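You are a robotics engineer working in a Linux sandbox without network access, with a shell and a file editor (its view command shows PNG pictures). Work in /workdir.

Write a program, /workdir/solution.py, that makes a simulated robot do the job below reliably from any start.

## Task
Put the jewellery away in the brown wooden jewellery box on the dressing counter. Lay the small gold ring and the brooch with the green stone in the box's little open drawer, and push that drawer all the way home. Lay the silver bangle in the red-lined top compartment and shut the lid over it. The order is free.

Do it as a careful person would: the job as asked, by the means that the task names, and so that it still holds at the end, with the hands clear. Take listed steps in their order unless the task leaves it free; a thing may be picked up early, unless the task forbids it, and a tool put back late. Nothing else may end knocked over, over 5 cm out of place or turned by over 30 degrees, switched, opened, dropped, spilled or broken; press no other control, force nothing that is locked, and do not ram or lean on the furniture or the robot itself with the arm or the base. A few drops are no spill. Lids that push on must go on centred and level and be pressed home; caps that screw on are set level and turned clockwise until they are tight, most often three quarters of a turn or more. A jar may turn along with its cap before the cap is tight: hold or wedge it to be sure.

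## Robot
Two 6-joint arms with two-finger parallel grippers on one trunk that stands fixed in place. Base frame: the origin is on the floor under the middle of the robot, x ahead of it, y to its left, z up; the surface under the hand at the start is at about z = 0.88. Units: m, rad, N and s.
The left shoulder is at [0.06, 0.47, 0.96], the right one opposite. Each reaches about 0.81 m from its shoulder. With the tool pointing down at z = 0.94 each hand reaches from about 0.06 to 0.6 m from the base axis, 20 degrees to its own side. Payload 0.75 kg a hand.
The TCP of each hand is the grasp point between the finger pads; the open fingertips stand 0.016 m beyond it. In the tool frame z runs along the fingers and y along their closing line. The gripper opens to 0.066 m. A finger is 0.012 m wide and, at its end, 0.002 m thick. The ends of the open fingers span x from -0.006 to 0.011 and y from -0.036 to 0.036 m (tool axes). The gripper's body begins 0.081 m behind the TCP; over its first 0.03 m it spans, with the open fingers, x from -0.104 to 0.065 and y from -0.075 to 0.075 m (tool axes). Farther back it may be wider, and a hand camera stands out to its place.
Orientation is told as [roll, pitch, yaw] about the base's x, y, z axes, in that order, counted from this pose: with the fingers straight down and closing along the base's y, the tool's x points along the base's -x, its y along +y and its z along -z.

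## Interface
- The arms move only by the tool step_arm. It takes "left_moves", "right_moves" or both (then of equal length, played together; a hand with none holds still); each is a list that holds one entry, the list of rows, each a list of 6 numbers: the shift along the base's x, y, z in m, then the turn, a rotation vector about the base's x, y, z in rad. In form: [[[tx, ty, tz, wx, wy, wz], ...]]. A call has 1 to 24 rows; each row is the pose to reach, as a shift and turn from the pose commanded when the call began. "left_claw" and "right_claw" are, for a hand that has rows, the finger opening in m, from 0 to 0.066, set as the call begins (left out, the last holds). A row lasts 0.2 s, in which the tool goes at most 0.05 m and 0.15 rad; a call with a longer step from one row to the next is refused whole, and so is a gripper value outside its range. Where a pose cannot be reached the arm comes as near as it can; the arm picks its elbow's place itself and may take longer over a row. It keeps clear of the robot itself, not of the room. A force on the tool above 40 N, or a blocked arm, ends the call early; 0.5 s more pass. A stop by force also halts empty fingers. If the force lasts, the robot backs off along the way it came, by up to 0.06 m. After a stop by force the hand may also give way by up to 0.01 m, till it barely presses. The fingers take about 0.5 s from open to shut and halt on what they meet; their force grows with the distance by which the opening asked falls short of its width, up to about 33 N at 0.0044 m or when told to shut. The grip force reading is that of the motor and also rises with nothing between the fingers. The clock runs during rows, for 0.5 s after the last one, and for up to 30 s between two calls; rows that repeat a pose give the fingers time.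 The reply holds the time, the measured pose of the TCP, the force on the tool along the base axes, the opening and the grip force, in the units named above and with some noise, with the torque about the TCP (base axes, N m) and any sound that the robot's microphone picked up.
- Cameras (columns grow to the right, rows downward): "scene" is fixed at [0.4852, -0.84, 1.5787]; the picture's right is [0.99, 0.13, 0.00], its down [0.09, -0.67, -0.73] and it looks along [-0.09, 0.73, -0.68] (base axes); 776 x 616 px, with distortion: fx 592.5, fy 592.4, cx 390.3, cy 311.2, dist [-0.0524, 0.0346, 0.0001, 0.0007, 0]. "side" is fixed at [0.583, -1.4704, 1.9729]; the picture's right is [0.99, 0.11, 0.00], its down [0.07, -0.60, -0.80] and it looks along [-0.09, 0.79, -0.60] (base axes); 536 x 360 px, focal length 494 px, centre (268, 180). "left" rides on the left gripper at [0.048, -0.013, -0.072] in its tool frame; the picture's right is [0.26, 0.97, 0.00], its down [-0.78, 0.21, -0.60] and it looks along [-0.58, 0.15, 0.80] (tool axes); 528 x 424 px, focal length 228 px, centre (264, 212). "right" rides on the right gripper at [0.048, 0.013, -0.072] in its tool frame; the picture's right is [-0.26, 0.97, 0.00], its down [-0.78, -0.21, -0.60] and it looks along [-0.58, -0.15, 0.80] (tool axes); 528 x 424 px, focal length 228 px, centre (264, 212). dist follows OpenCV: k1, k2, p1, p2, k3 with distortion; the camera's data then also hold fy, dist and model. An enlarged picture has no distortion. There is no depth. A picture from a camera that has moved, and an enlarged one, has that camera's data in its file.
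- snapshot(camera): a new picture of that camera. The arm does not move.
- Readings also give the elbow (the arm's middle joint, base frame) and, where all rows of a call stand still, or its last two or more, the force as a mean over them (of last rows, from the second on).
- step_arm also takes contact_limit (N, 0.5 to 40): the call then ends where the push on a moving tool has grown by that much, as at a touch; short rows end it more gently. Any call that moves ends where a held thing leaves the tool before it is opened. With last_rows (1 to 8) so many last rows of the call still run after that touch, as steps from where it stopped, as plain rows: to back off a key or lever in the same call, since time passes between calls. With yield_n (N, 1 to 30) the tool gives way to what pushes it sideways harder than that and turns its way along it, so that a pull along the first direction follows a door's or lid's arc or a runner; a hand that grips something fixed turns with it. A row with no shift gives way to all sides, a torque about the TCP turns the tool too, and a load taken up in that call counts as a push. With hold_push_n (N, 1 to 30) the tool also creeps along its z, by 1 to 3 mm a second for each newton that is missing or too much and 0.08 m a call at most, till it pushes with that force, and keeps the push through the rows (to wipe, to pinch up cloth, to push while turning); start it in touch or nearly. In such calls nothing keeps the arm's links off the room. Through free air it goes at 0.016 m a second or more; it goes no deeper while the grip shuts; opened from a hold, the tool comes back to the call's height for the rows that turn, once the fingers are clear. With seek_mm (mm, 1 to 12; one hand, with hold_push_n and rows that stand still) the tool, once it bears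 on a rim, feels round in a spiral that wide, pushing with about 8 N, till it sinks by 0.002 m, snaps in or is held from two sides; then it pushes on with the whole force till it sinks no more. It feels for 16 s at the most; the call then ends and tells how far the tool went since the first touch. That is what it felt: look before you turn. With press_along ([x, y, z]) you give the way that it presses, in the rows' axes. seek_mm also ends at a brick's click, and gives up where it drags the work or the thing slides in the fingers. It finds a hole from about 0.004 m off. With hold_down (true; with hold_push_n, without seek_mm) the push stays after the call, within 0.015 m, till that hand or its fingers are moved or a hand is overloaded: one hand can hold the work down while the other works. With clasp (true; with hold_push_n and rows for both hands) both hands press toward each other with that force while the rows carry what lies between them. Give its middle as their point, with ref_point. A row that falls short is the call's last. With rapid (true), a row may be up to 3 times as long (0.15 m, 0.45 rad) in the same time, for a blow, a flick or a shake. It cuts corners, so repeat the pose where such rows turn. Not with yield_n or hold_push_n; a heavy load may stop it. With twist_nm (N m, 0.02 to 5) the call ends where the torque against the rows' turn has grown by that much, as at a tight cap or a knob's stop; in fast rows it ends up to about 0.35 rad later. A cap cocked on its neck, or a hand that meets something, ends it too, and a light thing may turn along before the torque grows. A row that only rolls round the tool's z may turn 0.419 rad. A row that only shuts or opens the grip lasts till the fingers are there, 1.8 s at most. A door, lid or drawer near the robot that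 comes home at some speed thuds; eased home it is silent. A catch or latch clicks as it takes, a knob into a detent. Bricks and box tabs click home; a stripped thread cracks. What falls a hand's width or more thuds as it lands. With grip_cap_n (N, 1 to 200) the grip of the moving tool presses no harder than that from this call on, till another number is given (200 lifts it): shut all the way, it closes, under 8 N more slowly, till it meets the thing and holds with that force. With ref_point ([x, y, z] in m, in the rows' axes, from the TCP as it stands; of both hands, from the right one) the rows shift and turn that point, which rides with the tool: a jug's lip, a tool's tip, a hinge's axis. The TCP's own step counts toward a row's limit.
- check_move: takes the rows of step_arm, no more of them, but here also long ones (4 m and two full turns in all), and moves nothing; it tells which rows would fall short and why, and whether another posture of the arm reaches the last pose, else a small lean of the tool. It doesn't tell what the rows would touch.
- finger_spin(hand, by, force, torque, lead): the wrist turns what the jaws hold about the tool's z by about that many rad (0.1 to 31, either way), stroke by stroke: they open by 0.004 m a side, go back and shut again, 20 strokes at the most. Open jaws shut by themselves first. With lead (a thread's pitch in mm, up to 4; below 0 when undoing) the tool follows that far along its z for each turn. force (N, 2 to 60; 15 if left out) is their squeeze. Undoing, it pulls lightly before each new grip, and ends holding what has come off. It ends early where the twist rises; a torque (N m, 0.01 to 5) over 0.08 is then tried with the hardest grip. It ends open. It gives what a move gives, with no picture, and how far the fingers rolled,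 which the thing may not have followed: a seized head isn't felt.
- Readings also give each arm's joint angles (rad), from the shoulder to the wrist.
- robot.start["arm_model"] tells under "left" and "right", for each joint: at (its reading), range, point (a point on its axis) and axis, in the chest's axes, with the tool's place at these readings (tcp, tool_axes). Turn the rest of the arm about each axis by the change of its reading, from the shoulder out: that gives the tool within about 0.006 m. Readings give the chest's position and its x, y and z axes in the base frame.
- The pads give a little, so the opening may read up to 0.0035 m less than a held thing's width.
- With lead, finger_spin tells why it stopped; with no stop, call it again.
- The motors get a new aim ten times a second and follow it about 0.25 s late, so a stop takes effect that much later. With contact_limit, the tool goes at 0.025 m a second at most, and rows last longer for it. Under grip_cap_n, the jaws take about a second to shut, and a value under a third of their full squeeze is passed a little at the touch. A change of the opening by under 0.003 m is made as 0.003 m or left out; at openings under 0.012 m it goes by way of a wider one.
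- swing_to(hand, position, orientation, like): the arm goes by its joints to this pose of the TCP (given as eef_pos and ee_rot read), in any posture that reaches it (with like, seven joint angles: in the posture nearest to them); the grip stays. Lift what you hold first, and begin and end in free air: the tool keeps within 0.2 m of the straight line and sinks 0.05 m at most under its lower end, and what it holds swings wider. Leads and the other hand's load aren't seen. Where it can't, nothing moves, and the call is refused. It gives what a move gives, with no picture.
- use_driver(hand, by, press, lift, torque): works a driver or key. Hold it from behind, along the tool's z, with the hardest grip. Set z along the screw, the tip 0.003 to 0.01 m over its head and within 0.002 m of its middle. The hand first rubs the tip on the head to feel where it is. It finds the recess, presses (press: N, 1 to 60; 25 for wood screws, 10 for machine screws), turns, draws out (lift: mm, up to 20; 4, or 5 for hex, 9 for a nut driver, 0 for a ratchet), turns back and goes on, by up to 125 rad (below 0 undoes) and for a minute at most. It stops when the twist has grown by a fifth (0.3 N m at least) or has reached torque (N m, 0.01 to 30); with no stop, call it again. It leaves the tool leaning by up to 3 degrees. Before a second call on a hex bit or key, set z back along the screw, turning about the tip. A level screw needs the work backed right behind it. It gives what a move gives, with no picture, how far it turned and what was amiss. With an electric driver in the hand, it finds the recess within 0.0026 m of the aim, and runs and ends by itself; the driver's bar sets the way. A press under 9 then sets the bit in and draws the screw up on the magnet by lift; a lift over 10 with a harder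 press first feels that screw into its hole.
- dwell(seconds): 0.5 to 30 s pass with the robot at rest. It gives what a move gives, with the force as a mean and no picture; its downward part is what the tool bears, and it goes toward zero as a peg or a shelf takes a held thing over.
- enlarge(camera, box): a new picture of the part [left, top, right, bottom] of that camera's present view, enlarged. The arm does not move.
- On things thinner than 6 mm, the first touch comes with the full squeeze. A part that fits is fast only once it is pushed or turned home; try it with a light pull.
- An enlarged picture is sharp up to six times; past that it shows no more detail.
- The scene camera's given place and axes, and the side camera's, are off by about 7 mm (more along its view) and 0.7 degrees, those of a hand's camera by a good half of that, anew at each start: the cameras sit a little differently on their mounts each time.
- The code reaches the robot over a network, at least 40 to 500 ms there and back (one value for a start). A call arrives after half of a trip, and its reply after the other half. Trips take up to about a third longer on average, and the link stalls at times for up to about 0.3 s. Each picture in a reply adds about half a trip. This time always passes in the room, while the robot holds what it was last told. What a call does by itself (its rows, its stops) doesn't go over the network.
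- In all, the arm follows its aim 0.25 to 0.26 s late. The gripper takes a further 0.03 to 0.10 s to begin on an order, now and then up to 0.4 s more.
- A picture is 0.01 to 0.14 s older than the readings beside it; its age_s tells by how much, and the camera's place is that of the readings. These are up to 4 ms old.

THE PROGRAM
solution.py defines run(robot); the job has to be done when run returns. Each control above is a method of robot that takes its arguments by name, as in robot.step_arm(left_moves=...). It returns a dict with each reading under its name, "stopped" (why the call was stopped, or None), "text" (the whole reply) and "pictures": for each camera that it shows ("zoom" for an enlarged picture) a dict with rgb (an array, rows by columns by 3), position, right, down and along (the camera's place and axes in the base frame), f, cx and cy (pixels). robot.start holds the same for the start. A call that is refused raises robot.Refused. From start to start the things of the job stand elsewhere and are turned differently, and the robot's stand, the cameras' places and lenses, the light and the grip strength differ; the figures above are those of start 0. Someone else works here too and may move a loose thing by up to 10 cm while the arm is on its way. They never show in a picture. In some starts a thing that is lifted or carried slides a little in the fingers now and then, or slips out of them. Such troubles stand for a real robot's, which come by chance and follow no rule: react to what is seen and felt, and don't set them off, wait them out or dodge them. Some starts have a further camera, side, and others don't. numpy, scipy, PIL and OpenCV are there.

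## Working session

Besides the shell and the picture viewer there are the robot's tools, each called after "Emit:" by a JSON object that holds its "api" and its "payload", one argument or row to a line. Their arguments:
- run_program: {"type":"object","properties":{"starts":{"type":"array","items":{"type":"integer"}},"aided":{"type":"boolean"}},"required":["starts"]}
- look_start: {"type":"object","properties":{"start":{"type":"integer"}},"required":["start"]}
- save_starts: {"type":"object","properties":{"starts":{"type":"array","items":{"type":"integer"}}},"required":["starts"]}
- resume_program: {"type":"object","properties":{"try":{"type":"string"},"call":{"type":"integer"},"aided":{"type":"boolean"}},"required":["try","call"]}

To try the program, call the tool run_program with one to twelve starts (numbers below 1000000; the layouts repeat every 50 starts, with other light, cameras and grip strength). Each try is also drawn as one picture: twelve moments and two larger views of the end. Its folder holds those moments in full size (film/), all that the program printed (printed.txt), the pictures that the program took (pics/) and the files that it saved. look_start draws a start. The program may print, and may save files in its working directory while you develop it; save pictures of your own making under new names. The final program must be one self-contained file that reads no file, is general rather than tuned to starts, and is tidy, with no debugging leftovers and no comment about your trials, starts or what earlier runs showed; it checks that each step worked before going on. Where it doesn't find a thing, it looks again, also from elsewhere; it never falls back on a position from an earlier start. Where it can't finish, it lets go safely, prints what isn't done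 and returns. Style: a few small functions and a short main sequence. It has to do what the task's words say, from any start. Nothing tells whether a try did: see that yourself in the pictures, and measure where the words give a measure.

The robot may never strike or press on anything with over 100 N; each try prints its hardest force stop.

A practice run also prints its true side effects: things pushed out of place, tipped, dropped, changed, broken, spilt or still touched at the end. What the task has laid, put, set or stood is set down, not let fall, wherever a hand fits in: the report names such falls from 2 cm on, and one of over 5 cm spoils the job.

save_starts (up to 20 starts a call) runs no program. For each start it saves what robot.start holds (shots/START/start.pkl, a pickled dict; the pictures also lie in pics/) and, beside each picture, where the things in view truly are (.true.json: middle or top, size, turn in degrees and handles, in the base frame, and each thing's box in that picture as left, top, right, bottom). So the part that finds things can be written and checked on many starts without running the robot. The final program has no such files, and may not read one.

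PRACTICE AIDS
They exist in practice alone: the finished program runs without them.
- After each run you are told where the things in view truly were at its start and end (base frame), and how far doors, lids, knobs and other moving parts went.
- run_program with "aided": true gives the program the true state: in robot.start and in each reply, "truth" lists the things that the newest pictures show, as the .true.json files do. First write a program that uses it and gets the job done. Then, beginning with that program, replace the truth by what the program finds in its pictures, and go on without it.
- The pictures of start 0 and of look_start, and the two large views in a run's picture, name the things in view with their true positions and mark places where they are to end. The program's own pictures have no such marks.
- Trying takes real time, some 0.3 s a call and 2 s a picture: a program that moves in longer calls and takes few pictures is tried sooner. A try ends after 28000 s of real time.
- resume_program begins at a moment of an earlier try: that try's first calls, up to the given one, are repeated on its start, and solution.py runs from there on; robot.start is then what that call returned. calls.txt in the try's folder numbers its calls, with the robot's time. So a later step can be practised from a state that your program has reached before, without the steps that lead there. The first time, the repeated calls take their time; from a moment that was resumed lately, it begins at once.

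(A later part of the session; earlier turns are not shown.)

Emit:
{"api": "run_program", "payload": {
  "starts": [40,41,42,43,44,45,46,47,48,49],
  "aided": false
}}

```text
start 40: the program ran to its end; ended at 343 s after 215 calls; force stops 0; side effects: none; picture: runs/036_start40/film.png
truly, at the start (base frame, m): ring middle [0.525, -0.345, 0.887], turned 180.0 degrees; jewel box drawer top [0.334, -0.013, 0.891], turned -168.0 degrees; brooch middle [0.502, -0.307, 0.887], turned -160.0 degrees; jewellery box drawer middle [0.334, -0.012, 0.895], slid to 0.06 (shut 0.0, open 0.06); bangle middle [0.51, -0.41, 0.888], turned 180.0 degrees; jewel box top [0.347, -0.075, 0.919], turned -168.0 degrees; jewellery box lid middle [0.357, -0.122, 1.0], turned to 85.0 degrees (shut 0.0, open 85.0); jewellery box middle [0.347, -0.075, 0.914], turned -168.0 degrees; heated roller middle [0.52, 0.51, 0.91], turned 180.0 degrees; gel brush middle [0.472, -0.13, 0.888], turned -178.0 degrees; nail gel pot middle [0.54, -0.185, 0.891], turned 180.0 degrees; heated roller set switch middle [0.574, 0.501, 0.9], slid to -0.0 (shut 0.0, open 0.012); heated roller middle [0.623, 0.465, 0.95], turned 180.0 degrees; nail tip card middle [0.518, -0.09, 0.885], turned -90.0 degrees; heated roller middle [0.623, 0.517, 0.95], turned 180.0 degrees; heated roller middle [0.623, 0.413, 0.95], turned 180.0 degrees
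truly, at the end (base frame, m): ring middle [0.374, -0.058, 0.894], turned -141.0 degrees; brooch middle [0.316, -0.062, 0.894], turned 65.0 degrees; jewellery box drawer middle [0.346, -0.07, 0.895], slid to 0.0 (shut 0.0, open 0.06); bangle middle [0.323, -0.083, 0.923], turned 147.0 degrees; jewel box top [0.347, -0.075, 0.919], turned -168.0 degrees; jewellery box lid middle [0.347, -0.072, 0.953], turned to -0.0 degrees (shut 0.0, open 85.0); heated roller middle [0.52, 0.51, 0.91], turned 180.0 degrees; toothpaste pump pump middle [0.515, -0.777, 1.027], slid to -0.0 (shut 0.0, open 0.012); rinse bowl middle [0.518, -0.595, 0.91], turned 180.0 degrees; hair dryer filter grille middle [0.51, 0.812, 0.924], turned to -0.0 degrees (shut 0.0, open 110.0); toothpaste pump middle [0.52, -0.78, 0.943], turned -120.0 degrees
truly, parts that move: jewellery box drawer slides from 0 (shut) to 60 (open) mm: 60 at the start, -0 to 60 on the way, 0 at the end; jewellery box lid turns from 0 (shut) to 85 (open) degrees: 85 at the start, -0 to 85 on the way, -0 at the end; heated roller set switch slides from 0 (shut) to 12 (open) mm: -0 at the start, -0 to -0 on the way, -0 at the end; heated roller set lid turns from 0 (shut) to 95 (open) degrees: -0 at the start, -0 to -0 on the way, -0 at the end; straightener arm turns from 0 (shut) to 8 (open) degrees: -0 at the start, -0 to -0 on the way, -0 at the end; toothpaste pump pump slides from 0 (shut) to 12 (open) mm: -0 at the start, -0 to -0 on the way, -0 at the end; wax warmer dial turns from 0 (shut) to 120 (open) degrees: 0 at the start, 0 to 0 on the way, 0 at the end; wax warmer lid turns from 0 (shut) to 105 (open) degrees: -0 at the start, -0 to -0 on the way, -0 at the end
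The jewellery is put away.

start 41: the program ran to its end; ended at 523 s after 274 calls; force stops 0; side effects: none; picture: runs/036_start41/film.png
truly, at the start (base frame, m): ring middle [0.525, -0.295, 0.887], turned 180.0 degrees; jewel box drawer top [0.381, 0.217, 0.891], turned 144.0 degrees; brooch middle [0.502, -0.257, 0.887], turned -160.0 degrees; jewellery box drawer middle [0.382, 0.217, 0.895], slid to 0.06 (shut 0.0, open 0.06); bangle middle [0.51, -0.36, 0.888], turned -180.0 degrees; jewel box top [0.344, 0.165, 0.919], turned 144.0 degrees; jewellery box lid middle [0.316, 0.126, 1.0], turned to 85.0 degrees (shut 0.0, open 85.0); jewellery box middle [0.344, 0.165, 0.914], turned 144.0 degrees; rinse bowl middle [0.518, -0.545, 0.91], turned -180.0 degrees; toothpaste pump pump middle [0.515, -0.727, 1.027], slid to -0.0 (shut 0.0, open 0.012); wax pot middle [0.515, 0.13, 0.908], turned -90.0 degrees; trinket dish middle [0.51, -0.315, 0.887], turned -90.0 degrees; ultrasonic start button middle [0.584, -0.335, 0.918], slid to -0.0 (shut 0.0, open 0.003); wax warmer dial middle [0.572, 0.13, 0.91], turned to 0.0 degrees (shut 0.0, open 120.0); night guard middle [0.532, -0.655, 0.885], turned -100.0 degrees; toothpaste pump middle [0.52, -0.73, 0.943], turned -120.0 degrees
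truly, at the end (base frame, m): ring middle [0.347, 0.185, 0.894], turned -97.0 degrees; jewel box drawer top [0.346, 0.168, 0.891], turned 144.0 degrees; brooch middle [0.382, 0.158, 0.894], turned -99.0 degrees; jewellery box drawer middle [0.347, 0.169, 0.895], slid to 0.0 (shut 0.0, open 0.06); bangle middle [0.343, 0.161, 0.923], turned -83.0 degrees; jewel box top [0.344, 0.165, 0.919], turned 144.0 degrees; jewellery box lid middle [0.346, 0.167, 0.953], turned to -0.0 degrees (shut 0.0, open 85.0); toothpaste pump pump middle [0.515, -0.727, 1.027], slid to -0.0 (shut 0.0, open 0.012); heated roller middle [0.52, 0.56, 0.91], turned -180.0 degrees; rinse bowl middle [0.518, -0.545, 0.91], turned -180.0 degrees; toothpaste pump middle [0.52, -0.73, 0.943], turned -120.0 degrees; night guard middle [0.532, -0.655, 0.885], turned -100.0 degrees
truly, parts that move: jewellery box drawer slides from 0 (shut) to 60 (open) mm: 60 at the start, -0 to 60 on the way, 0 at the end; jewellery box lid turns from 0 (shut) to 85 (open) degrees: 85 at the start, -0 to 85 on the way, -0 at the end; toothpaste pump pump slides from 0 (shut) to 12 (open) mm: -0 at the start, -0 to -0 on the way, -0 at the end; ultrasonic start button slides from 0 (shut) to 3 (open) mm: -0 at the start, -0 to -0 on the way, -0 at the end; wax warmer dial turns from 0 (shut) to 120 (open) degrees: 0 at the start, 0 to 0 on the way, 0 at the end; wax warmer lid turns from 0 (shut) to 105 (open) degrees: -0 at the start, -0 to -0 on the way, -0 at the end; ultrasonic cleaner lid turns from 0 (shut) to 105 (open) degrees: -0 at the start, -0 to -0 on the way, -0 at the end; nail lamp button slides from 0 (shut) to 3 (open) mm: -0 at the start, -0 to -0 on the way, -0 at the end
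The jewellery is put away.

start 42: the program ran to its end; ended at 404 s after 275 calls; force stops 0; side effects: none; picture: runs/036_start42/film.png
truly, at the start (base frame, m): ring middle [0.525, -0.245, 0.887], turned 180.0 degrees; jewel box drawer top [0.291, 0.232, 0.891], turned -95.0 degrees; brooch middle [0.502, -0.207, 0.887], turned -160.0 degrees; jewellery box drawer middle [0.291, 0.233, 0.895], slid to 0.06 (shut 0.0, open 0.06); bangle middle [0.51, -0.31, 0.888], turned -180.0 degrees; jewel box top [0.355, 0.227, 0.919], turned -95.0 degrees; jewellery box lid middle [0.403, 0.223, 1.0], turned to 85.0 degrees (shut 0.0, open 85.0); jewellery box middle [0.355, 0.227, 0.914], turned -95.0 degrees; toothpaste pump pump middle [0.515, -0.677, 1.027], slid to -0.0 (shut 0.0, open 0.012); rinse bowl middle [0.518, -0.495, 0.91], turned -180.0 degrees; wax pot middle [0.515, 0.18, 0.908], turned -90.0 degrees; toothpaste pump middle [0.52, -0.68, 0.943], turned -120.0 degrees; night guard middle [0.532, -0.605, 0.885], turned -100.0 degrees; face cloth middle [0.514, 0.37, 0.886], its own corners [[0.561, 0.471, 0.883], [0.56, 0.47, 0.889], [0.552, 0.273, 0.889], [0.558, 0.272, 0.883]], 54% lying open; wax warmer dial middle [0.572, 0.18, 0.91], turned to 0.0 degrees (shut 0.0, open 120.0); water flosser dial middle [0.611, -0.502, 0.907], turned to 0.0 degrees (shut 0.0, open 120.0)
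truly, at the end (base frame, m): ring middle [0.334, 0.21, 0.894], turned -165.0 degrees; jewel box drawer top [0.352, 0.229, 0.891], turned -95.0 degrees; brooch middle [0.341, 0.258, 0.894], turned -86.0 degrees; jewellery box drawer middle [0.351, 0.229, 0.895], slid to 0.0 (shut 0.0, open 0.06); bangle middle [0.355, 0.204, 0.923], turned -147.0 degrees; jewel box top [0.356, 0.229, 0.919], turned -95.0 degrees; jewellery box lid middle [0.353, 0.229, 0.953], turned to -0.0 degrees (shut 0.0, open 85.0); toothpaste pump pump middle [0.515, -0.677, 1.027], slid to -0.0 (shut 0.0, open 0.012); toothpaste pump middle [0.52, -0.68, 0.943], turned -120.0 degrees; heated roller middle [0.52, 0.61, 0.91], turned -180.0 degrees; rinse bowl middle [0.518, -0.495, 0.91], turned -180.0 degrees; night guard middle [0.532, -0.605, 0.885], turned -100.0 degrees
truly, parts that move: jewellery box drawer slides from 0 (shut) to 60 (open) mm: 60 at the start, -0 to 60 on the way, 0 at the end; jewellery box lid turns from 0 (shut) to 85 (open) degrees: 85 at the start, -0 to 85 on the way, -0 at the end; toothpaste pump pump slides from 0 (shut) to 12 (open) mm: -0 at the start, -0 to -0 on the way, -0 at the end; wax warmer dial turns from 0 (shut) to 120 (open) degrees: 0 at the start, 0 to 0 on the way, 0 at the end; water flosser dial turns from 0 (shut) to 120 (open) degrees: 0 at the start, 0 to 0 on the way, 0 at the end; facial steamer switch slides from 0 (shut) to 12 (open) mm: 0 at the start, 0 to 0 on the way, 0 at the end; wax warmer lid turns from 0 (shut) to 105 (open) degrees: -0 at the start, -0 to -0 on the way, -0 at the end; ultrasonic start button slides from 0 (shut) to 3 (open) mm: -0 at the start, -0 to -0 on the way, -0 at the end
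The jewellery is put away.

start 43: the program ran to its end; ended at 298 s after 195 calls; force stops 0; side effects: none; picture: runs/036_start43/film.png
truly, at the start (base frame, m): ring middle [0.525, -0.395, 0.887], turned 180.0 degrees; jewel box drawer top [0.317, -0.047, 0.891], turned -7.0 degrees; brooch middle [0.502, -0.357, 0.887], turned -160.0 degrees; jewellery box drawer middle [0.317, -0.047, 0.895], slid to 0.06 (shut 0.0, open 0.06); bangle middle [0.51, -0.46, 0.888], turned -180.0 degrees; jewel box top [0.325, 0.017, 0.919], turned -7.0 degrees; jewellery box lid middle [0.331, 0.064, 1.0], turned to 85.0 degrees (shut 0.0, open 85.0); gel brush middle [0.472, -0.18, 0.888], turned -178.0 degrees; heated roller middle [0.52, 0.46, 0.91], turned -180.0 degrees; nail gel pot middle [0.54, -0.235, 0.891], turned 180.0 degrees; trinket dish middle [0.51, -0.415, 0.887], turned -90.0 degrees; nail tip card middle [0.518, -0.14, 0.885], turned -90.0 degrees; heated roller set switch middle [0.574, 0.451, 0.9], slid to -0.0 (shut 0.0, open 0.012); nail lamp button middle [0.64, -0.22, 0.969], slid to -0.0 (shut 0.0, open 0.003); heated roller middle [0.623, 0.467, 0.95], turned 180.0 degrees; straightener arm middle [0.585, 0.59, 0.926], turned to -0.0 degrees (shut 0.0, open 8.0)
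truly, at the end (base frame, m): ring middle [0.354, 0.002, 0.894], turned -130.0 degrees; brooch middle [0.295, 0.007, 0.894], turned -127.0 degrees; jewellery box drawer middle [0.325, 0.012, 0.895], slid to 0.0 (shut 0.0, open 0.06); bangle middle [0.321, 0.021, 0.923], turned -117.0 degrees; jewel box top [0.325, 0.017, 0.919], turned -7.0 degrees; jewellery box lid middle [0.325, 0.014, 0.953], turned to -0.0 degrees (shut 0.0, open 85.0); rinse bowl middle [0.518, -0.645, 0.91], turned -180.0 degrees; heated roller middle [0.52, 0.46, 0.91], turned -180.0 degrees; toothpaste pump pump middle [0.515, -0.827, 1.027], slid to -0.0 (shut 0.0, open 0.012); hair dryer filter grille middle [0.51, 0.762, 0.924], turned to -0.0 degrees (shut 0.0, open 110.0)
truly, parts that move: jewellery box drawer slides from 0 (shut) to 60 (open) mm: 60 at the start, -0 to 60 on the way, 0 at the end; jewellery box lid turns from 0 (shut) to 85 (open) degrees: 85 at the start, -0 to 85 on the way, -0 at the end; heated roller set switch slides from 0 (shut) to 12 (open) mm: -0 at the start, -0 to -0 on the way, -0 at the end; nail lamp button slides from 0 (shut) to 3 (open) mm: -0 at the start, -0 to -0 on the way, -0 at the end; straightener arm turns from 0 (shut) to 8 (open) degrees: -0 at the start, -0 to -0 on the way, -0 at the end; heated roller set lid turns from 0 (shut) to 95 (open) degrees: -0 at the start, -0 to -0 on the way, -0 at the end; hair dryer filter grille turns from 0 (shut) to 110 (open) degrees: -0 at the start, -0 to -0 on the way, -0 at the end; wax warmer dial turns from 0 (shut) to 120 (open) degrees: 0 at the start, 0 to 0 on the way, 0 at the end
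The jewellery is put away.

start 44: the program ran to its end; ended at 386 s after 184 calls; force stops 0; side effects: none; picture: runs/036_start44/film.png
truly, at the start (base frame, m): ring middle [0.525, -0.245, 0.887], turned 180.0 degrees; jewel box drawer top [0.3, 0.107, 0.891], turned -76.0 degrees; brooch middle [0.502, -0.207, 0.887], turned -160.0 degrees; jewellery box drawer middle [0.299, 0.107, 0.895], slid to 0.06 (shut 0.0, open 0.06); bangle middle [0.51, -0.31, 0.888], turned 180.0 degrees; jewel box top [0.362, 0.123, 0.919], turned -76.0 degrees; jewellery box lid middle [0.408, 0.135, 1.0], turned to 85.0 degrees (shut 0.0, open 85.0); jewellery box middle [0.362, 0.123, 0.914], turned -76.0 degrees; gel brush middle [0.472, -0.03, 0.888], turned -178.0 degrees; wax pot middle [0.515, 0.18, 0.908], turned -90.0 degrees; nail gel pot middle [0.54, -0.085, 0.891], turned 180.0 degrees; nail tip card middle [0.518, 0.01, 0.885], turned -90.0 degrees; trinket dish middle [0.51, -0.265, 0.887], turned -90.0 degrees; nail lamp button middle [0.64, -0.07, 0.969], slid to -0.0 (shut 0.0, open 0.003); wax warmer dial middle [0.572, 0.18, 0.91], turned to 0.0 degrees (shut 0.0, open 120.0); ultrasonic start button middle [0.583, -0.285, 0.918], slid to -0.0 (shut 0.0, open 0.003)
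truly, at the end (base frame, m): ring middle [0.342, 0.137, 0.894], turned -150.0 degrees; jewel box drawer top [0.359, 0.122, 0.891], turned -76.0 degrees; brooch middle [0.36, 0.091, 0.894], turned 169.0 degrees; jewellery box drawer middle [0.358, 0.122, 0.895], slid to 0.0 (shut 0.0, open 0.06); bangle middle [0.368, 0.121, 0.923], turned -104.0 degrees; jewel box top [0.363, 0.123, 0.919], turned -76.0 degrees; jewellery box lid middle [0.36, 0.122, 0.953], turned to -0.0 degrees (shut 0.0, open 85.0); toothpaste pump pump middle [0.515, -0.677, 1.027], slid to -0.0 (shut 0.0, open 0.012); toothpaste pump middle [0.52, -0.68, 0.943], turned -120.0 degrees; rinse bowl middle [0.518, -0.495, 0.91], turned 180.0 degrees; heated roller middle [0.52, 0.61, 0.91], turned 180.0 degrees; night guard middle [0.532, -0.606, 0.885], turned -100.0 degrees
truly, parts that move: jewellery box drawer slides from 0 (shut) to 60 (open) mm: 60 at the start, -0 to 60 on the way, 0 at the end; jewellery box lid turns from 0 (shut) to 85 (open) degrees: 85 at the start, -0 to 85 on the way, -0 at the end; nail lamp button slides from 0 (shut) to 3 (open) mm: -0 at the start, -0 to -0 on the way, -0 at the end; wax warmer dial turns from 0 (shut) to 120 (open) degrees: 0 at the start, 0 to 0 on the way, 0 at the end; ultrasonic start button slides from 0 (shut) to 3 (open) mm: -0 at the start, -0 to -0 on the way, -0 at the end; toothpaste pump pump slides from 0 (shut) to 12 (open) mm: -0 at the start, -0 to -0 on the way, -0 at the end; wax warmer lid turns from 0 (shut) to 105 (open) degrees: -0 at the start, -0 to -0 on the way, -0 at the end; ultrasonic cleaner lid turns from 0 (shut) to 105 (open) degrees: -0 at the start, -0 to -0 on the way, -0 at the end
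The jewellery is put away.

start 45: the program ran to its end; ended at 439 s after 291 calls; force stops 0; side effects: none; picture: runs/036_start45/film.png
truly, at the start (base frame, m): ring middle [0.525, -0.145, 0.887], turned 180.0 degrees; jewel box drawer top [0.211, 0.205, 0.891], turned -83.0 degrees; brooch middle [0.502, -0.107, 0.887], turned -160.0 degrees; jewellery box drawer middle [0.21, 0.205, 0.895], slid to 0.06 (shut 0.0, open 0.06); bangle middle [0.51, -0.21, 0.888], turned -180.0 degrees; jewel box top [0.274, 0.213, 0.919], turned -83.0 degrees; jewellery box lid middle [0.321, 0.219, 1.0], turned to 85.0 degrees (shut 0.0, open 85.0); toothpaste pump pump middle [0.515, -0.577, 1.027], slid to -0.0 (shut 0.0, open 0.012); jewellery box middle [0.274, 0.213, 0.914], turned -83.0 degrees; toothpaste pump middle [0.52, -0.58, 0.943], turned -120.0 degrees; rinse bowl middle [0.518, -0.395, 0.91], turned -180.0 degrees; wax pot middle [0.515, 0.28, 0.908], turned -90.0 degrees; night guard middle [0.532, -0.505, 0.885], turned -100.0 degrees; brush head middle [0.681, -0.535, 1.083], turned -90.0 degrees; wax warmer dial middle [0.572, 0.28, 0.91], turned to 0.0 degrees (shut 0.0, open 120.0); teal toothbrush button middle [0.669, -0.536, 1.005], slid to -0.0 (shut 0.0, open 0.003)
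truly, at the end (base frame, m): ring middle [0.26, 0.192, 0.894], turned 171.0 degrees; brooch middle [0.256, 0.24, 0.894], turned -128.0 degrees; jewellery box drawer middle [0.267, 0.212, 0.895], slid to 0.003 (shut 0.0, open 0.06); jewel box top [0.274, 0.213, 0.919], turned -83.0 degrees; jewellery box lid middle [0.271, 0.213, 0.953], turned to -0.0 degrees (shut 0.0, open 85.0); toothpaste pump pump middle [0.515, -0.577, 1.027], slid to -0.0 (shut 0.0, open 0.012); toothpaste pump middle [0.52, -0.58, 0.943], turned -120.0 degrees; heated roller middle [0.52, 0.71, 0.91], turned -180.0 degrees; face cloth middle [0.514, 0.47, 0.886], its own corners [[0.561, 0.571, 0.883], [0.56, 0.57, 0.889], [0.552, 0.373, 0.889], [0.558, 0.372, 0.883]], 54% lying open; night guard middle [0.532, -0.505, 0.885], turned -100.0 degrees; jewellery box middle [0.274, 0.213, 0.914], turned -83.0 degrees; rinse bowl middle [0.518, -0.395, 0.91], turned -180.0 degrees
truly, parts that move: jewellery box drawer slides from 0 (shut) to 60 (open) mm: 60 at the start, 3 to 60 on the way, 3 at the end; jewellery box lid turns from 0 (shut) to 85 (open) degrees: 85 at the start, -0 to 85 on the way, -0 at the end; toothpaste pump pump slides from 0 (shut) to 12 (open) mm: -0 at the start, -0 to -0 on the way, -0 at the end; wax warmer dial turns from 0 (shut) to 120 (open) degrees: 0 at the start, 0 to 0 on the way, 0 at the end; teal toothbrush button slides from 0 (shut) to 3 (open) mm: -0 at the start, -0 to -0 on the way, -0 at the end; wax warmer lid turns from 0 (shut) to 105 (open) degrees: -0 at the start, -0 to -0 on the way, -0 at the end; ultrasonic start button slides from 0 (shut) to 3 (open) mm: -0 at the start, -0 to -0 on the way, -0 at the end; ultrasonic cleaner lid turns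 from 0 (shut) to 105 (open) degrees: -0 at the start, -0 to -0 on the way, -0 at the end
Trouble: the ring is not where it was.
The jewellery is put away.

start 46: the program ran to its end; ended at 384 s after 222 calls; force stops 0; side effects: none; picture: runs/036_start46/film.png
truly, at the start (base frame, m): ring middle [0.525, -0.345, 0.887], turned 180.0 degrees; jewel box drawer top [0.294, 0.038, 0.891], turned 25.0 degrees; brooch middle [0.502, -0.307, 0.887], turned -160.0 degrees; jewellery box drawer middle [0.294, 0.037, 0.895], slid to 0.06 (shut 0.0, open 0.06); bangle middle [0.51, -0.41, 0.888], turned 180.0 degrees; jewel box top [0.267, 0.096, 0.919], turned 25.0 degrees; jewellery box lid middle [0.247, 0.139, 1.0], turned to 85.0 degrees (shut 0.0, open 85.0); jewellery box middle [0.267, 0.096, 0.914], turned 25.0 degrees; gel brush middle [0.472, -0.13, 0.888], turned -178.0 degrees; wax pot middle [0.515, 0.08, 0.908], turned -90.0 degrees; nail gel pot middle [0.54, -0.185, 0.891], turned 180.0 degrees; nail tip card middle [0.518, -0.09, 0.885], turned -90.0 degrees; wax warmer dial middle [0.572, 0.08, 0.91], turned to 0.0 degrees (shut 0.0, open 120.0); nail lamp button middle [0.64, -0.17, 0.969], slid to -0.0 (shut 0.0, open 0.003); trinket dish middle [0.51, -0.365, 0.887], turned -90.0 degrees; face cloth middle [0.515, 0.27, 0.886], its own corners [[0.562, 0.371, 0.883], [0.56, 0.369, 0.889], [0.553, 0.173, 0.889], [0.558, 0.172, 0.883]], 54% lying open
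truly, at the end (base frame, m): ring middle [0.283, 0.087, 0.894], turned -73.0 degrees; jewel box drawer top [0.269, 0.092, 0.891], turned 25.0 degrees; brooch middle [0.244, 0.062, 0.894], turned -62.0 degrees; jewellery box drawer middle [0.269, 0.091, 0.895], slid to 0.0 (shut 0.0, open 0.06); bangle middle [0.264, 0.098, 0.923], turned -87.0 degrees; jewel box top [0.267, 0.096, 0.919], turned 25.0 degrees; jewellery box lid middle [0.268, 0.093, 0.953], turned to -0.0 degrees (shut 0.0, open 85.0); rinse bowl middle [0.518, -0.595, 0.91], turned 180.0 degrees; heated roller middle [0.52, 0.51, 0.91], turned 180.0 degrees; toothpaste pump middle [0.52, -0.78, 0.943], turned -120.0 degrees; night guard middle [0.532, -0.706, 0.885], turned -100.0 degrees
truly, parts that move: jewellery box drawer slides from 0 (shut) to 60 (open) mm: 60 at the start, -0 to 60 on the way, 0 at the end; jewellery box lid turns from 0 (shut) to 85 (open) degrees: 85 at the start, -0 to 85 on the way, -0 at the end; wax warmer dial turns from 0 (shut) to 120 (open) degrees: 0 at the start, 0 to 0 on the way, 0 at the end; nail lamp button slides from 0 (shut) to 3 (open) mm: -0 at the start, -0 to -0 on the way, -0 at the end; wax warmer lid turns from 0 (shut) to 105 (open) degrees: -0 at the start, -0 to -0 on the way, -0 at the end; ultrasonic start button slides from 0 (shut) to 3 (open) mm: -0 at the start, -0 to -0 on the way, -0 at the end; ultrasonic cleaner lid turns from 0 (shut) to 105 (open) degrees: -0 at the start, -0 to -0 on the way, -0 at the end; water flosser dial turns from 0 (shut) to 120 (open) degrees: 0 at the start, 0 to 0 on the way, 0 at the end
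Trouble: the right arm was stopped: stopped in row 4 (right hand): the held thing left the tool; the commanded pose is now the measured one.
Trouble: the ring is not where it was.
The jewellery is put away.

start 47: the program ran to its end; ended at 450 s after 275 calls; force stops 0; side effects: none; picture: runs/036_start47/film.png
truly, at the start (base frame, m): ring middle [0.525, -0.395, 0.887], turned 180.0 degrees; jewel box drawer top [0.377, 0.022, 0.891], turned 137.0 degrees; brooch middle [0.502, -0.357, 0.887], turned -160.0 degrees; jewellery box drawer middle [0.377, 0.023, 0.895], slid to 0.06 (shut 0.0, open 0.06); bangle middle [0.51, -0.46, 0.888], turned 180.0 degrees; jewel box top [0.333, -0.024, 0.919], turned 137.0 degrees; jewellery box lid middle [0.3, -0.059, 1.0], turned to 85.0 degrees (shut 0.0, open 85.0); jewellery box middle [0.333, -0.024, 0.914], turned 137.0 degrees; heated roller middle [0.52, 0.46, 0.91], turned 180.0 degrees; gel brush middle [0.472, -0.18, 0.888], turned -178.0 degrees; nail tip card middle [0.518, -0.14, 0.885], turned -90.0 degrees; nail gel pot middle [0.54, -0.235, 0.891], turned 180.0 degrees; heated roller middle [0.623, 0.467, 0.95], turned 180.0 degrees; straightener arm middle [0.585, 0.59, 0.926], turned to -0.0 degrees (shut 0.0, open 8.0); heated roller middle [0.623, 0.415, 0.95], turned 180.0 degrees; heated roller middle [0.623, 0.363, 0.95], turned 180.0 degrees
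truly, at the end (base frame, m): ring middle [0.361, -0.023, 0.894], turned 144.0 degrees; jewel box drawer top [0.336, -0.021, 0.891], turned 137.0 degrees; brooch middle [0.327, 0.011, 0.894], turned 175.0 degrees; jewellery box drawer middle [0.336, -0.021, 0.895], slid to 0.0 (shut 0.0, open 0.06); bangle middle [0.329, -0.025, 0.923], turned -79.0 degrees; jewel box top [0.333, -0.024, 0.919], turned 137.0 degrees; jewellery box lid middle [0.335, -0.022, 0.953], turned to -0.0 degrees (shut 0.0, open 85.0); rinse bowl middle [0.518, -0.645, 0.91], turned 180.0 degrees; hair dryer filter grille middle [0.51, 0.762, 0.924], turned to -0.0 degrees (shut 0.0, open 110.0); heated roller middle [0.52, 0.46, 0.91], turned 180.0 degrees; toothpaste pump pump middle [0.515, -0.827, 1.027], slid to -0.0 (shut 0.0, open 0.012); trinket dish middle [0.508, -0.429, 0.887], turned -92.0 degrees
truly, parts that move: jewellery box drawer slides from 0 (shut) to 60 (open) mm: 60 at the start, 0 to 60 on the way, 0 at the end; jewellery box lid turns from 0 (shut) to 85 (open) degrees: 85 at the start, -0 to 85 on the way, -0 at the end; straightener arm turns from 0 (shut) to 8 (open) degrees: -0 at the start, -0 to -0 on the way, -0 at the end; heated roller set lid turns from 0 (shut) to 95 (open) degrees: -0 at the start, -0 to -0 on the way, -0 at the end; hair dryer filter grille turns from 0 (shut) to 110 (open) degrees: -0 at the start, -0 to -0 on the way, -0 at the end; toothpaste pump pump slides from 0 (shut) to 12 (open) mm: -0 at the start, -0 to -0 on the way, -0 at the end; nail lamp button slides from 0 (shut) to 3 (open) mm: -0 at the start, -0 to -0 on the way, -0 at the end; ultrasonic cleaner lid turns from 0 (shut) to 105 (open) degrees: -0 at the start, -0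 to -0 on the way, -0 at the end
The jewellery is put away.

start 48: the program ran to its end; ended at 370 s after 178 calls; force stops 0; side effects: none; picture: runs/036_start48/film.png
truly, at the start (base frame, m): ring middle [0.525, -0.345, 0.887], turned 180.0 degrees; jewel box drawer top [0.34, -0.013, 0.891], turned -165.0 degrees; brooch middle [0.502, -0.307, 0.887], turned -160.0 degrees; jewellery box drawer middle [0.34, -0.013, 0.895], slid to 0.06 (shut 0.0, open 0.06); bangle middle [0.51, -0.41, 0.888], turned 180.0 degrees; jewel box top [0.357, -0.075, 0.919], turned -165.0 degrees; jewellery box lid middle [0.369, -0.121, 1.0], turned to 85.0 degrees (shut 0.0, open 85.0); jewellery box middle [0.357, -0.075, 0.914], turned -165.0 degrees; heated roller middle [0.52, 0.51, 0.91], turned 180.0 degrees; trinket dish middle [0.51, -0.365, 0.887], turned -90.0 degrees; gel brush middle [0.472, -0.13, 0.888], turned -178.0 degrees; nail gel pot middle [0.54, -0.185, 0.891], turned 180.0 degrees; heated roller set switch middle [0.574, 0.501, 0.9], slid to -0.0 (shut 0.0, open 0.012); ultrasonic start button middle [0.583, -0.385, 0.918], slid to -0.0 (shut 0.0, open 0.003); heated roller middle [0.623, 0.465, 0.95], turned 180.0 degrees; heated roller middle [0.623, 0.517, 0.95], turned 180.0 degrees
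truly, at the end (base frame, m): ring middle [0.372, -0.054, 0.894], turned 143.0 degrees; jewel box drawer top [0.356, -0.071, 0.891], turned -165.0 degrees; brooch middle [0.324, -0.063, 0.894], turned 80.0 degrees; jewellery box drawer middle [0.356, -0.071, 0.895], slid to 0.0 (shut 0.0, open 0.06); bangle middle [0.334, -0.084, 0.923], turned 147.0 degrees; jewel box top [0.357, -0.075, 0.919], turned -165.0 degrees; jewellery box lid middle [0.356, -0.072, 0.953], turned to -0.0 degrees (shut 0.0, open 85.0); rinse bowl middle [0.518, -0.595, 0.91], turned 180.0 degrees; heated roller middle [0.52, 0.51, 0.91], turned 180.0 degrees; toothpaste pump pump middle [0.515, -0.777, 1.027], slid to -0.0 (shut 0.0, open 0.012); toothpaste pump middle [0.52, -0.78, 0.943], turned -120.0 degrees; hair dryer filter grille middle [0.51, 0.812, 0.924], turned to -0.0 degrees (shut 0.0, open 110.0)
truly, parts that move: jewellery box drawer slides from 0 (shut) to 60 (open) mm: 60 at the start, -0 to 60 on the way, 0 at the end; jewellery box lid turns from 0 (shut) to 85 (open) degrees: 85 at the start, -0 to 85 on the way, -0 at the end; heated roller set switch slides from 0 (shut) to 12 (open) mm: -0 at the start, -0 to -0 on the way, -0 at the end; ultrasonic start button slides from 0 (shut) to 3 (open) mm: -0 at the start, -0 to -0 on the way, -0 at the end; heated roller set lid turns from 0 (shut) to 95 (open) degrees: -0 at the start, -0 to -0 on the way, -0 at the end; straightener arm turns from 0 (shut) to 8 (open) degrees: -0 at the start, -0 to -0 on the way, -0 at the end; toothpaste pump pump slides from 0 (shut) to 12 (open) mm: -0 at the start, -0 to -0 on the way, -0 at the end; wax warmer dial turns from 0 (shut) to 120 (open) degrees: 0 at the start, 0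 to 0 on the way, 0 at the end
The jewellery is put away.

start 49: the program ran to its end; ended at 318 s after 164 calls; force stops 0; side effects: none; picture: runs/036_start49/film.png
truly, at the start (base frame, m): ring middle [0.525, -0.295, 0.887], turned 180.0 degrees; jewel box drawer top [0.3, -0.013, 0.891], turned -36.0 degrees; brooch middle [0.502, -0.257, 0.887], turned -160.0 degrees; jewellery box drawer middle [0.299, -0.014, 0.895], slid to 0.06 (shut 0.0, open 0.06); bangle middle [0.51, -0.36, 0.888], turned 180.0 degrees; jewel box top [0.337, 0.039, 0.919], turned -36.0 degrees; jewellery box lid middle [0.365, 0.078, 1.0], turned to 85.0 degrees (shut 0.0, open 85.0); gel brush middle [0.472, -0.08, 0.888], turned -178.0 degrees; jewellery box middle [0.337, 0.039, 0.914], turned -36.0 degrees; heated roller middle [0.52, 0.56, 0.91], turned 180.0 degrees; nail gel pot middle [0.54, -0.135, 0.891], turned 180.0 degrees; trinket dish middle [0.51, -0.315, 0.887], turned -90.0 degrees; nail tip card middle [0.518, -0.04, 0.885], turned -90.0 degrees; face cloth middle [0.515, 0.32, 0.886], its own corners [[0.562, 0.421, 0.883], [0.56, 0.419, 0.889], [0.553, 0.223, 0.889], [0.558, 0.222, 0.883]], 54% lying open; heated roller middle [0.623, 0.463, 0.95], turned 180.0 degrees; heated roller set switch middle [0.574, 0.551, 0.9], slid to -0.0 (shut 0.0, open 0.012)
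truly, at the end (base frame, m): ring middle [0.361, 0.003, 0.894], turned -111.0 degrees; jewel box drawer top [0.335, 0.035, 0.891], turned -36.0 degrees; brooch middle [0.305, 0.04, 0.894], turned -156.0 degrees; jewellery box drawer middle [0.334, 0.035, 0.895], slid to 0.0 (shut 0.0, open 0.06); bangle middle [0.338, 0.04, 0.923], turned -137.0 degrees; jewel box top [0.337, 0.039, 0.919], turned -36.0 degrees; jewellery box lid middle [0.335, 0.036, 0.953], turned to -0.0 degrees (shut 0.0, open 85.0); rinse bowl middle [0.518, -0.545, 0.91], turned 180.0 degrees; heated roller middle [0.52, 0.56, 0.91], turned 180.0 degrees
truly, parts that move: jewellery box drawer slides from 0 (shut) to 60 (open) mm: 60 at the start, -0 to 60 on the way, 0 at the end; jewellery box lid turns from 0 (shut) to 85 (open) degrees: 85 at the start, -0 to 85 on the way, -0 at the end; heated roller set switch slides from 0 (shut) to 12 (open) mm: -0 at the start, -0 to -0 on the way, -0 at the end; facial steamer switch slides from 0 (shut) to 12 (open) mm: 0 at the start, 0 to 0 on the way, 0 at the end; heated roller set lid turns from 0 (shut) to 95 (open) degrees: -0 at the start, -0 to -0 on the way, -0 at the end; nail lamp button slides from 0 (shut) to 3 (open) mm: -0 at the start, -0 to -0 on the way, -0 at the end; wax warmer dial turns from 0 (shut) to 120 (open) degrees: 0 at the start, 0 to 0 on the way, 0 at the end; ultrasonic start button slides from 0 (shut) to 3 (open) mm: -0 at the start, -0 to -0 on the way, -0 at the end
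The jewellery is put away.
```

View /workdir/runs/036_start45/film.png

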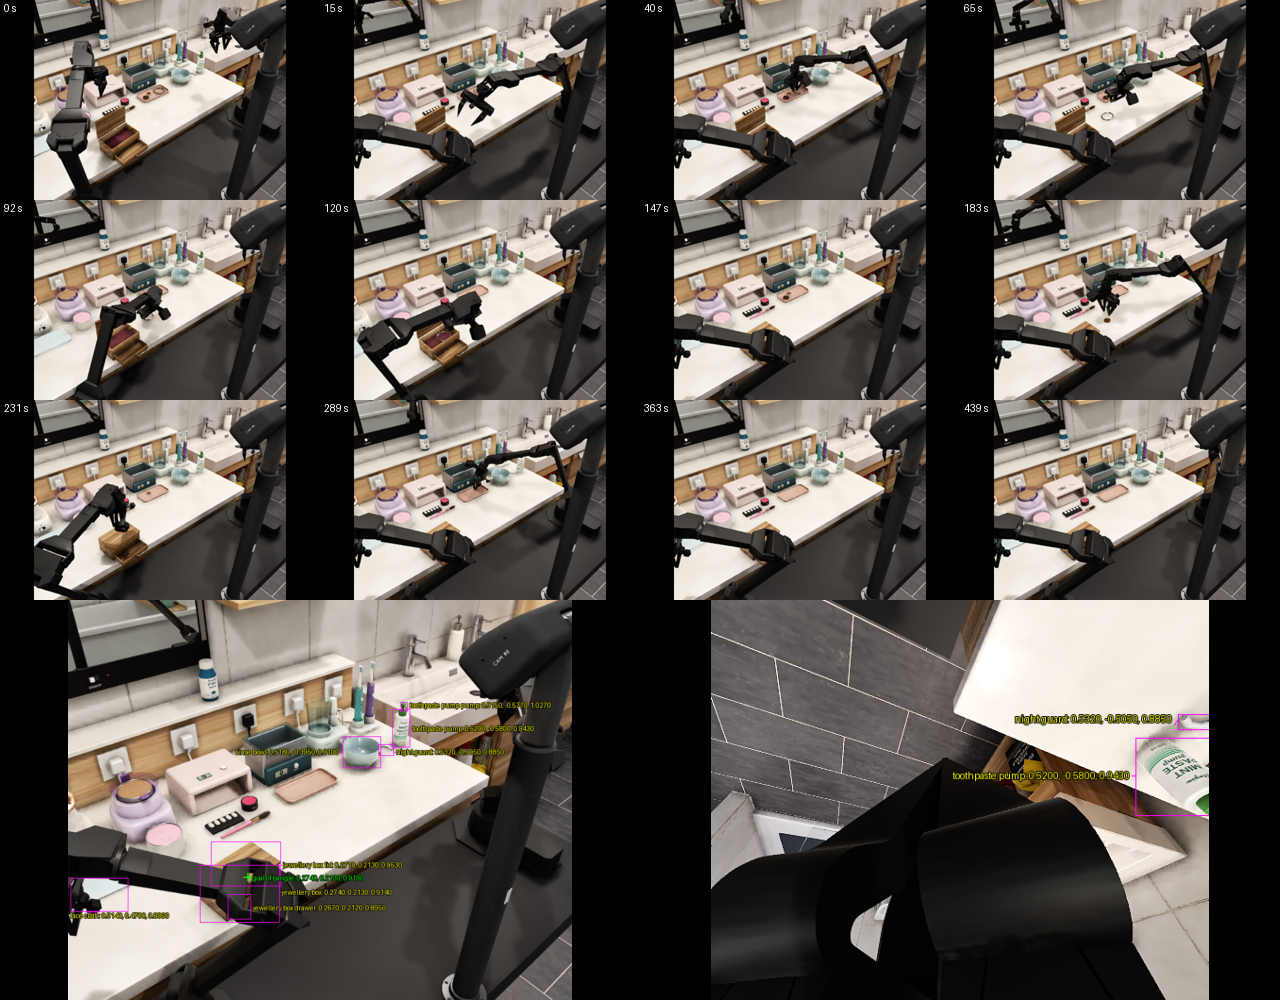

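```bash
cd /workdir; cp solution.py final_v1.py; ls runs/036_start45 runs/036_start45/film; ls runs/036_start45/pics | tail -12; ls runs/036_start45/pics | wc -l; tail -42 runs/036_start45/calls.txt | cut -c1-220
```

```text
runs/036_start45:
calls.txt
film
film.png
pics
printed.txt
solution.py

runs/036_start45/film:
00_0s.png
01_15s.png
02_40s.png
03_65s.png
04_92s.png
05_120s.png
06_147s.png
07_183s.png
08_231s.png
09_289s.png
10_363s.png
11_439s.png
276_left.json
276_left.png
277_zoom.json
277_zoom.png
280_left.json
280_left.png
297_right.json
297_right.png
304_right.json
304_right.png
328_left.json
328_left.png
122
250 373.2 s step_arm
251 373.9 s step_arm
252 374.7 s step_arm
253 375.5 s step_arm
254 376.2 s step_arm
255 377.0 s step_arm
256 379.9 s step_arm
257 381.3 s step_arm
258 389.9 s step_arm
259 391.2 s step_arm
260 391.3 s snapshot
261 392.6 s step_arm
262 393.6 s step_arm
263 396.9 s step_arm
264 398.5 s step_arm
265 399.4 s step_arm
266 401.5 s step_arm
267 401.6 s snapshot
268 403.0 s step_arm
269 403.9 s step_arm
270 405.7 s step_arm
271 406.5 s step_arm
272 407.2 s step_arm
273 408.0 s step_arm
274 408.8 s step_arm
275 409.5 s step_arm
276 410.3 s step_arm
277 411.0 s step_arm
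278 411.8 s step_arm
279 412.5 s step_arm
280 413.3 s step_arm
281 414.1 s step_arm
282 414.8 s step_arm
283 416.4 s step_arm
284 417.2 s swing_to
285 418.3 s step_arm
286 427.6 s step_arm
287 429.3 s step_arm
288 430.6 s step_arm
289 432.0 s step_arm
290 432.1 s snapshot
291 439.2 s step_arm
```

```bash
cd /workdir; python - <<'E'
from PIL import Image
d='runs/036_start45/'
ims=[Image.open(d+'film/05_120s.png').convert('RGB'),Image.open(d+'pics/297_right.png').convert('RGB'),Image.open(d+'pics/304_right.png').convert('RGB'),Image.open(d+'pics/328_left.png').convert('RGB')]
W=Image.new('RGB',(1400,1120))
for i,m in enumerate(ims): W.paste(m.resize((700,560)),(700*(i%2),560*(i//2)))
W.save('v/s45.png')
E
cat devsol.py; cat tracer.py | head -80
```

```text
import sys,shutil,importlib.util,pickle,glob; sys.path.insert(0,'/workdir')
import dev,traceback,numpy as np
def load(path):
    sp=importlib.util.spec_from_file_location('sol',path);m=importlib.util.module_from_spec(sp);sys.modules['sol']=m;sp.loader.exec_module(m);return m
def resume(sol,r):
    """resume.txt, first line: RUN FILE [ARM KIND | fell KIND x y]. The Job is loaded; it starts as after a trouble"""
    run,f,*more=open('/workdir/resume.txt').readline().split()
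    job=pickle.load(open(f'/workdir/runs/{run}/{f}.pkl','rb'))
    r.start=dict(r.start,pictures={'scene':None})
    K={k.name:k for k in sol.PIECES}
    job.loose={K[k.name]:v for k,v in job.loose.items()};job.laid={K[k.name]:v for k,v in job.laid.items()}
    job.fallen={K[k.name]:v for k,v in getattr(job,'fallen',{}).items()};job.upset=True
    for o in(job,*job.arms): o.robot=r
    for a in job.arms: a.read(r.start);a.aim=a.reading;a.load=None
    if more and more[0]=='fell': job.fallen[K[more[1]]]=job.loose[K[more[1]]]=job.room.box.world([float(more[2])/1e3,float(more[3])/1e3,0])
    elif more: [a for a in job.arms if a.name==more[0]][0].load=sol.Load(K[more[1]],np.zeros(3),np.eye(3))
    stow=sol.Job.stow;sol.Job.stow=lambda j,k:k in j.laid or stow(j,k)
    sol.Job.__new__=lambda c,*a:job;sol.Job.__init__=lambda *a:None
DROPS=None
def run(robot):
    shutil.copy('/workdir/sol.py','sol_used.py');sol=load('sol_used.py');r=dev.Logged(robot)
    load_trace=importlib.util.spec_from_file_location('tr','/workdir/tracer.py');t=importlib.util.module_from_spec(load_trace);load_trace.loader.exec_module(t)
    out=open('trace.txt','w');t.install(sol,r,out)
    if DROPS is not None:
        import drops;drops.install(sol,r,out,**DROPS)
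    try:
        if robot.start.get('clock',9)>1: resume(sol,r)
        sol.run(r)
    except Exception: print(traceback.format_exc()[-900:])
"""wraps sol's functions to write a trace (dev only)"""
import numpy as np,time,traceback,pickle
def install(sol,r,out):
    np.set_printoptions(precision=1,suppress=True,linewidth=220)
    mm=lambda v:(np.asarray(v)*1e3).round(1)
    def log(*a): print('%3d %5.1f'%(r.n,r.last['clock']),*a,file=out,flush=True)
    def wrap(o,name,after=None,before=None):
        if not hasattr(o,name): return
        f=getattr(o,name)
        def g(*a,**k):
            if before: before(*a,**k)
            try: v=f(*a,**k)
            except sol.Trouble as t:
                if not hasattr(t,'told'): log('TROUBLE in',name,t);t.told=1
                raise
            if after: after(v,*a,**k)
            return v
        setattr(o,name,g)
    def tr(name):
        t=r.truth.get(name);return '' if not t else ('T',mm(t['centre']),'tilt %s'%t.get('tilt'),t.get('now',''))
    def trbox():
        T=r.truth
        if 'jewellery box' not in T: return ''
        return 'T',mm(T['jewellery box']['centre'][:2]),(T['jewellery box']['yaw']-90)%360,T.get('jewellery box drawer',{}).get('now'),T.get('jewellery box lid',{}).get('now')
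    def trl(name):
        T=r.truth
        if name not in T or 'jewellery box' not in T: return ''
        b=T['jewellery box'];return 'T',mm(sol.Box(*b['centre'][:2],np.radians(b['yaw']-90)).local(np.array(T[name]['centre']))),T[name].get('tilt'),T[name].get('yaw')
    def box(b): return mm([b.x,b.y]),'yaw %.1f drawer %.1f lid %.1f'%(np.degrees(b.yaw)%360,b.drawer*1e3,np.degrees(b.lid))
    def ang(R):
        y,p,x=sol.Rotation.from_matrix(R@sol.DOWN).as_euler('ZXY',degrees=True);return '(yaw %.0f roll %.0f pitch %.0f)'%(y,p,x)
    st={'shares':[],'spots':[]}
    def heard(v,a,*x,**k):
        for l in r.last['text'].split('\n'):
            if l.startswith('heard'): log('HEARD',l)
    wrap(sol.Arm,'send',heard)
    wrap(sol.Arm,'move',lambda v,a,path,*x,**k:log('    mv',a.name[0],len(path),'tip',mm(a.pose()[0]),'e',mm(a.pose()[0]-a.pose(path[-1])[0]),'F',np.round(r.last[a.name+'_contact_force']),'bear %.1f bend %.2f'%(a.bearing,a.q[2])))
    wrap(sol.Arm,'grip',lambda v,a,w:w or log('    grip',a.opening,r.last[a.name+'_finger_force']))
    wrap(sol.Arm,'see_box',lambda v,a,*x,**k:log('  see_box',a.name[0],st['shares'],'dtip',mm(a.pose()[0]-st['p']),*box(v),*trbox()),lambda a,*x,**k:st.update(p=a.pose()[0],shares=[]))
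    wrap(sol,'fit_outline',lambda v,*a,**k:st['shares'].append(round(float(v[2]),2)))
    wrap(sol,'fit_box',lambda v,*a,**k:st.setdefault('sv',[]).append(round(float(v[1]),2)))
    wrap(sol.Job,'survey',lambda v,j:log('survey',*box(j.room.box),st.pop('sv'),*trbox()))
    wrap(sol,'spot_piece',lambda v,*a,**k:st['spots'].extend(v))
    top=lambda:[(round(s,2),mm(p).round().astype(int).tolist()) for s,p in sorted(st['spots'],key=lambda x:-x[0])[:2]]
    clear=lambda *a,**k:st.update(spots=[])
    wrap(sol,'candidates',lambda v,view,b,kind,*a:log('  cand',kind.name,[(round(s,2),mm(p).round().astype(int).tolist()) for s,p in v[:2]],*tr(kind.name)[:2]))
    wrap(sol,'sight',lambda v,view,kind,place,*a:log('  sight',kind.name,None if v is None else mm(v-place),top()[:1],*tr(kind.name)),clear)
    wrap(sol.Arm,'learn_height',lambda v,a,pt,d,h:log('  height %.1f -> %.1f'%((pt[2]-h)*1e3,(v[2]-h)*1e3),'moved',mm(v-pt)))
    wrap(sol,'touch_down',lambda v,a,p,*x,**k:log('  touch off',mm(v-p)[2]))
    wrap(sol,'press_home',lambda v,a,p,R,way:log('  pressed',mm((a.pose()[0]-p)@way)))
    wrap(sol,'drawer_by_knob',lambda v,view,b:log('  knob',mm(v),'fit',mm(b.drawer),'cam',mm(b.local(view.p))))
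    wrap(sol,'cheapest',lambda v,c,what:c.min()>2.5 and log('  cost',what,'%.1f'%c.min()))
    wrap(sol,'take',lambda v,a,*x:log('took',mm(a.load.middle),a.opening),lambda a,room,kind,place,middle,R:log('TAKE',a.name,kind.name,mm(place),mm(middle[1]),ang(R)))
    wrap(sol,'choose_laying',lambda v,a,room,*x:log('LAY',a.name,mm(v[0]),'local',mm(room.box.local(v[0])),ang(v[1]),'askew %.0f'%np.degrees(v[2])))
    wrap(sol,'push_drawer',None,lambda a,room,end,spot,F,R:log('DRAWER',a.name,end,mm(spot),ang(F),ang(R)))
    wrap(sol,'hold_down',None,lambda a,room,p,R:log('HOLD',a.name,mm(room.box.local(p)),ang(R)))
    wrap(sol,'lower_lid',None,lambda a,room,across,R:log('LID',a.name,across,ang(R)))
    wrap(sol,'spot_on_edge',lambda v,view,room,kind,around:log('  edge',kind.name,'at',mm(room.box.local(around)[:2]),'cam',mm(room.box.local(view.p)),v and (mm(room.box.local(v[0])),'tilt %.0f facing %.0f'%(np.degrees(np.arccos(v[1][2,2])),np.degrees(np.arctan2(v[1][1,2],v[1][0,2])-room.box.yaw)%360)),*trl(kind.name)))
    wrap(sol,'take_on_edge',lambda v,a,*x:log('took on edge',mm(a.load.middle),a.opening))
    for n in('find_path','lay_in_box','set_on_counter','check_hold'): wrap(sol,n)
    for n in('stow','shut_lid','shut_drawer','find'): wrap(sol.Job,n)
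    def keep(job,*a):
        for o in(job,*job.arms): o.robot=None
        pickle.dump(job,open('ck_%03d.pkl'%r.n,'wb'))
        for o in(job,*job.arms): o.robot=r
    wrap(sol.Job,'attempt',None,keep)
    def save_edge(view,room,kind,around):
        import dataclasses
        b=r.truth.get('jewellery box');t=r.truth.get(kind.name)
        pickle.dump(dict(view=dataclasses.replace(view,layers=view.layers.astype(np.float16),clear=view.clear.astype(np.uint8)),box=room.box,front=room.front,kind=kind.name,around=around,tbox=b,t=t),open('edge_%03d.pkl'%r.n,'wb'))
    wrap(sol,'spot_on_edge',None,save_edge)
```

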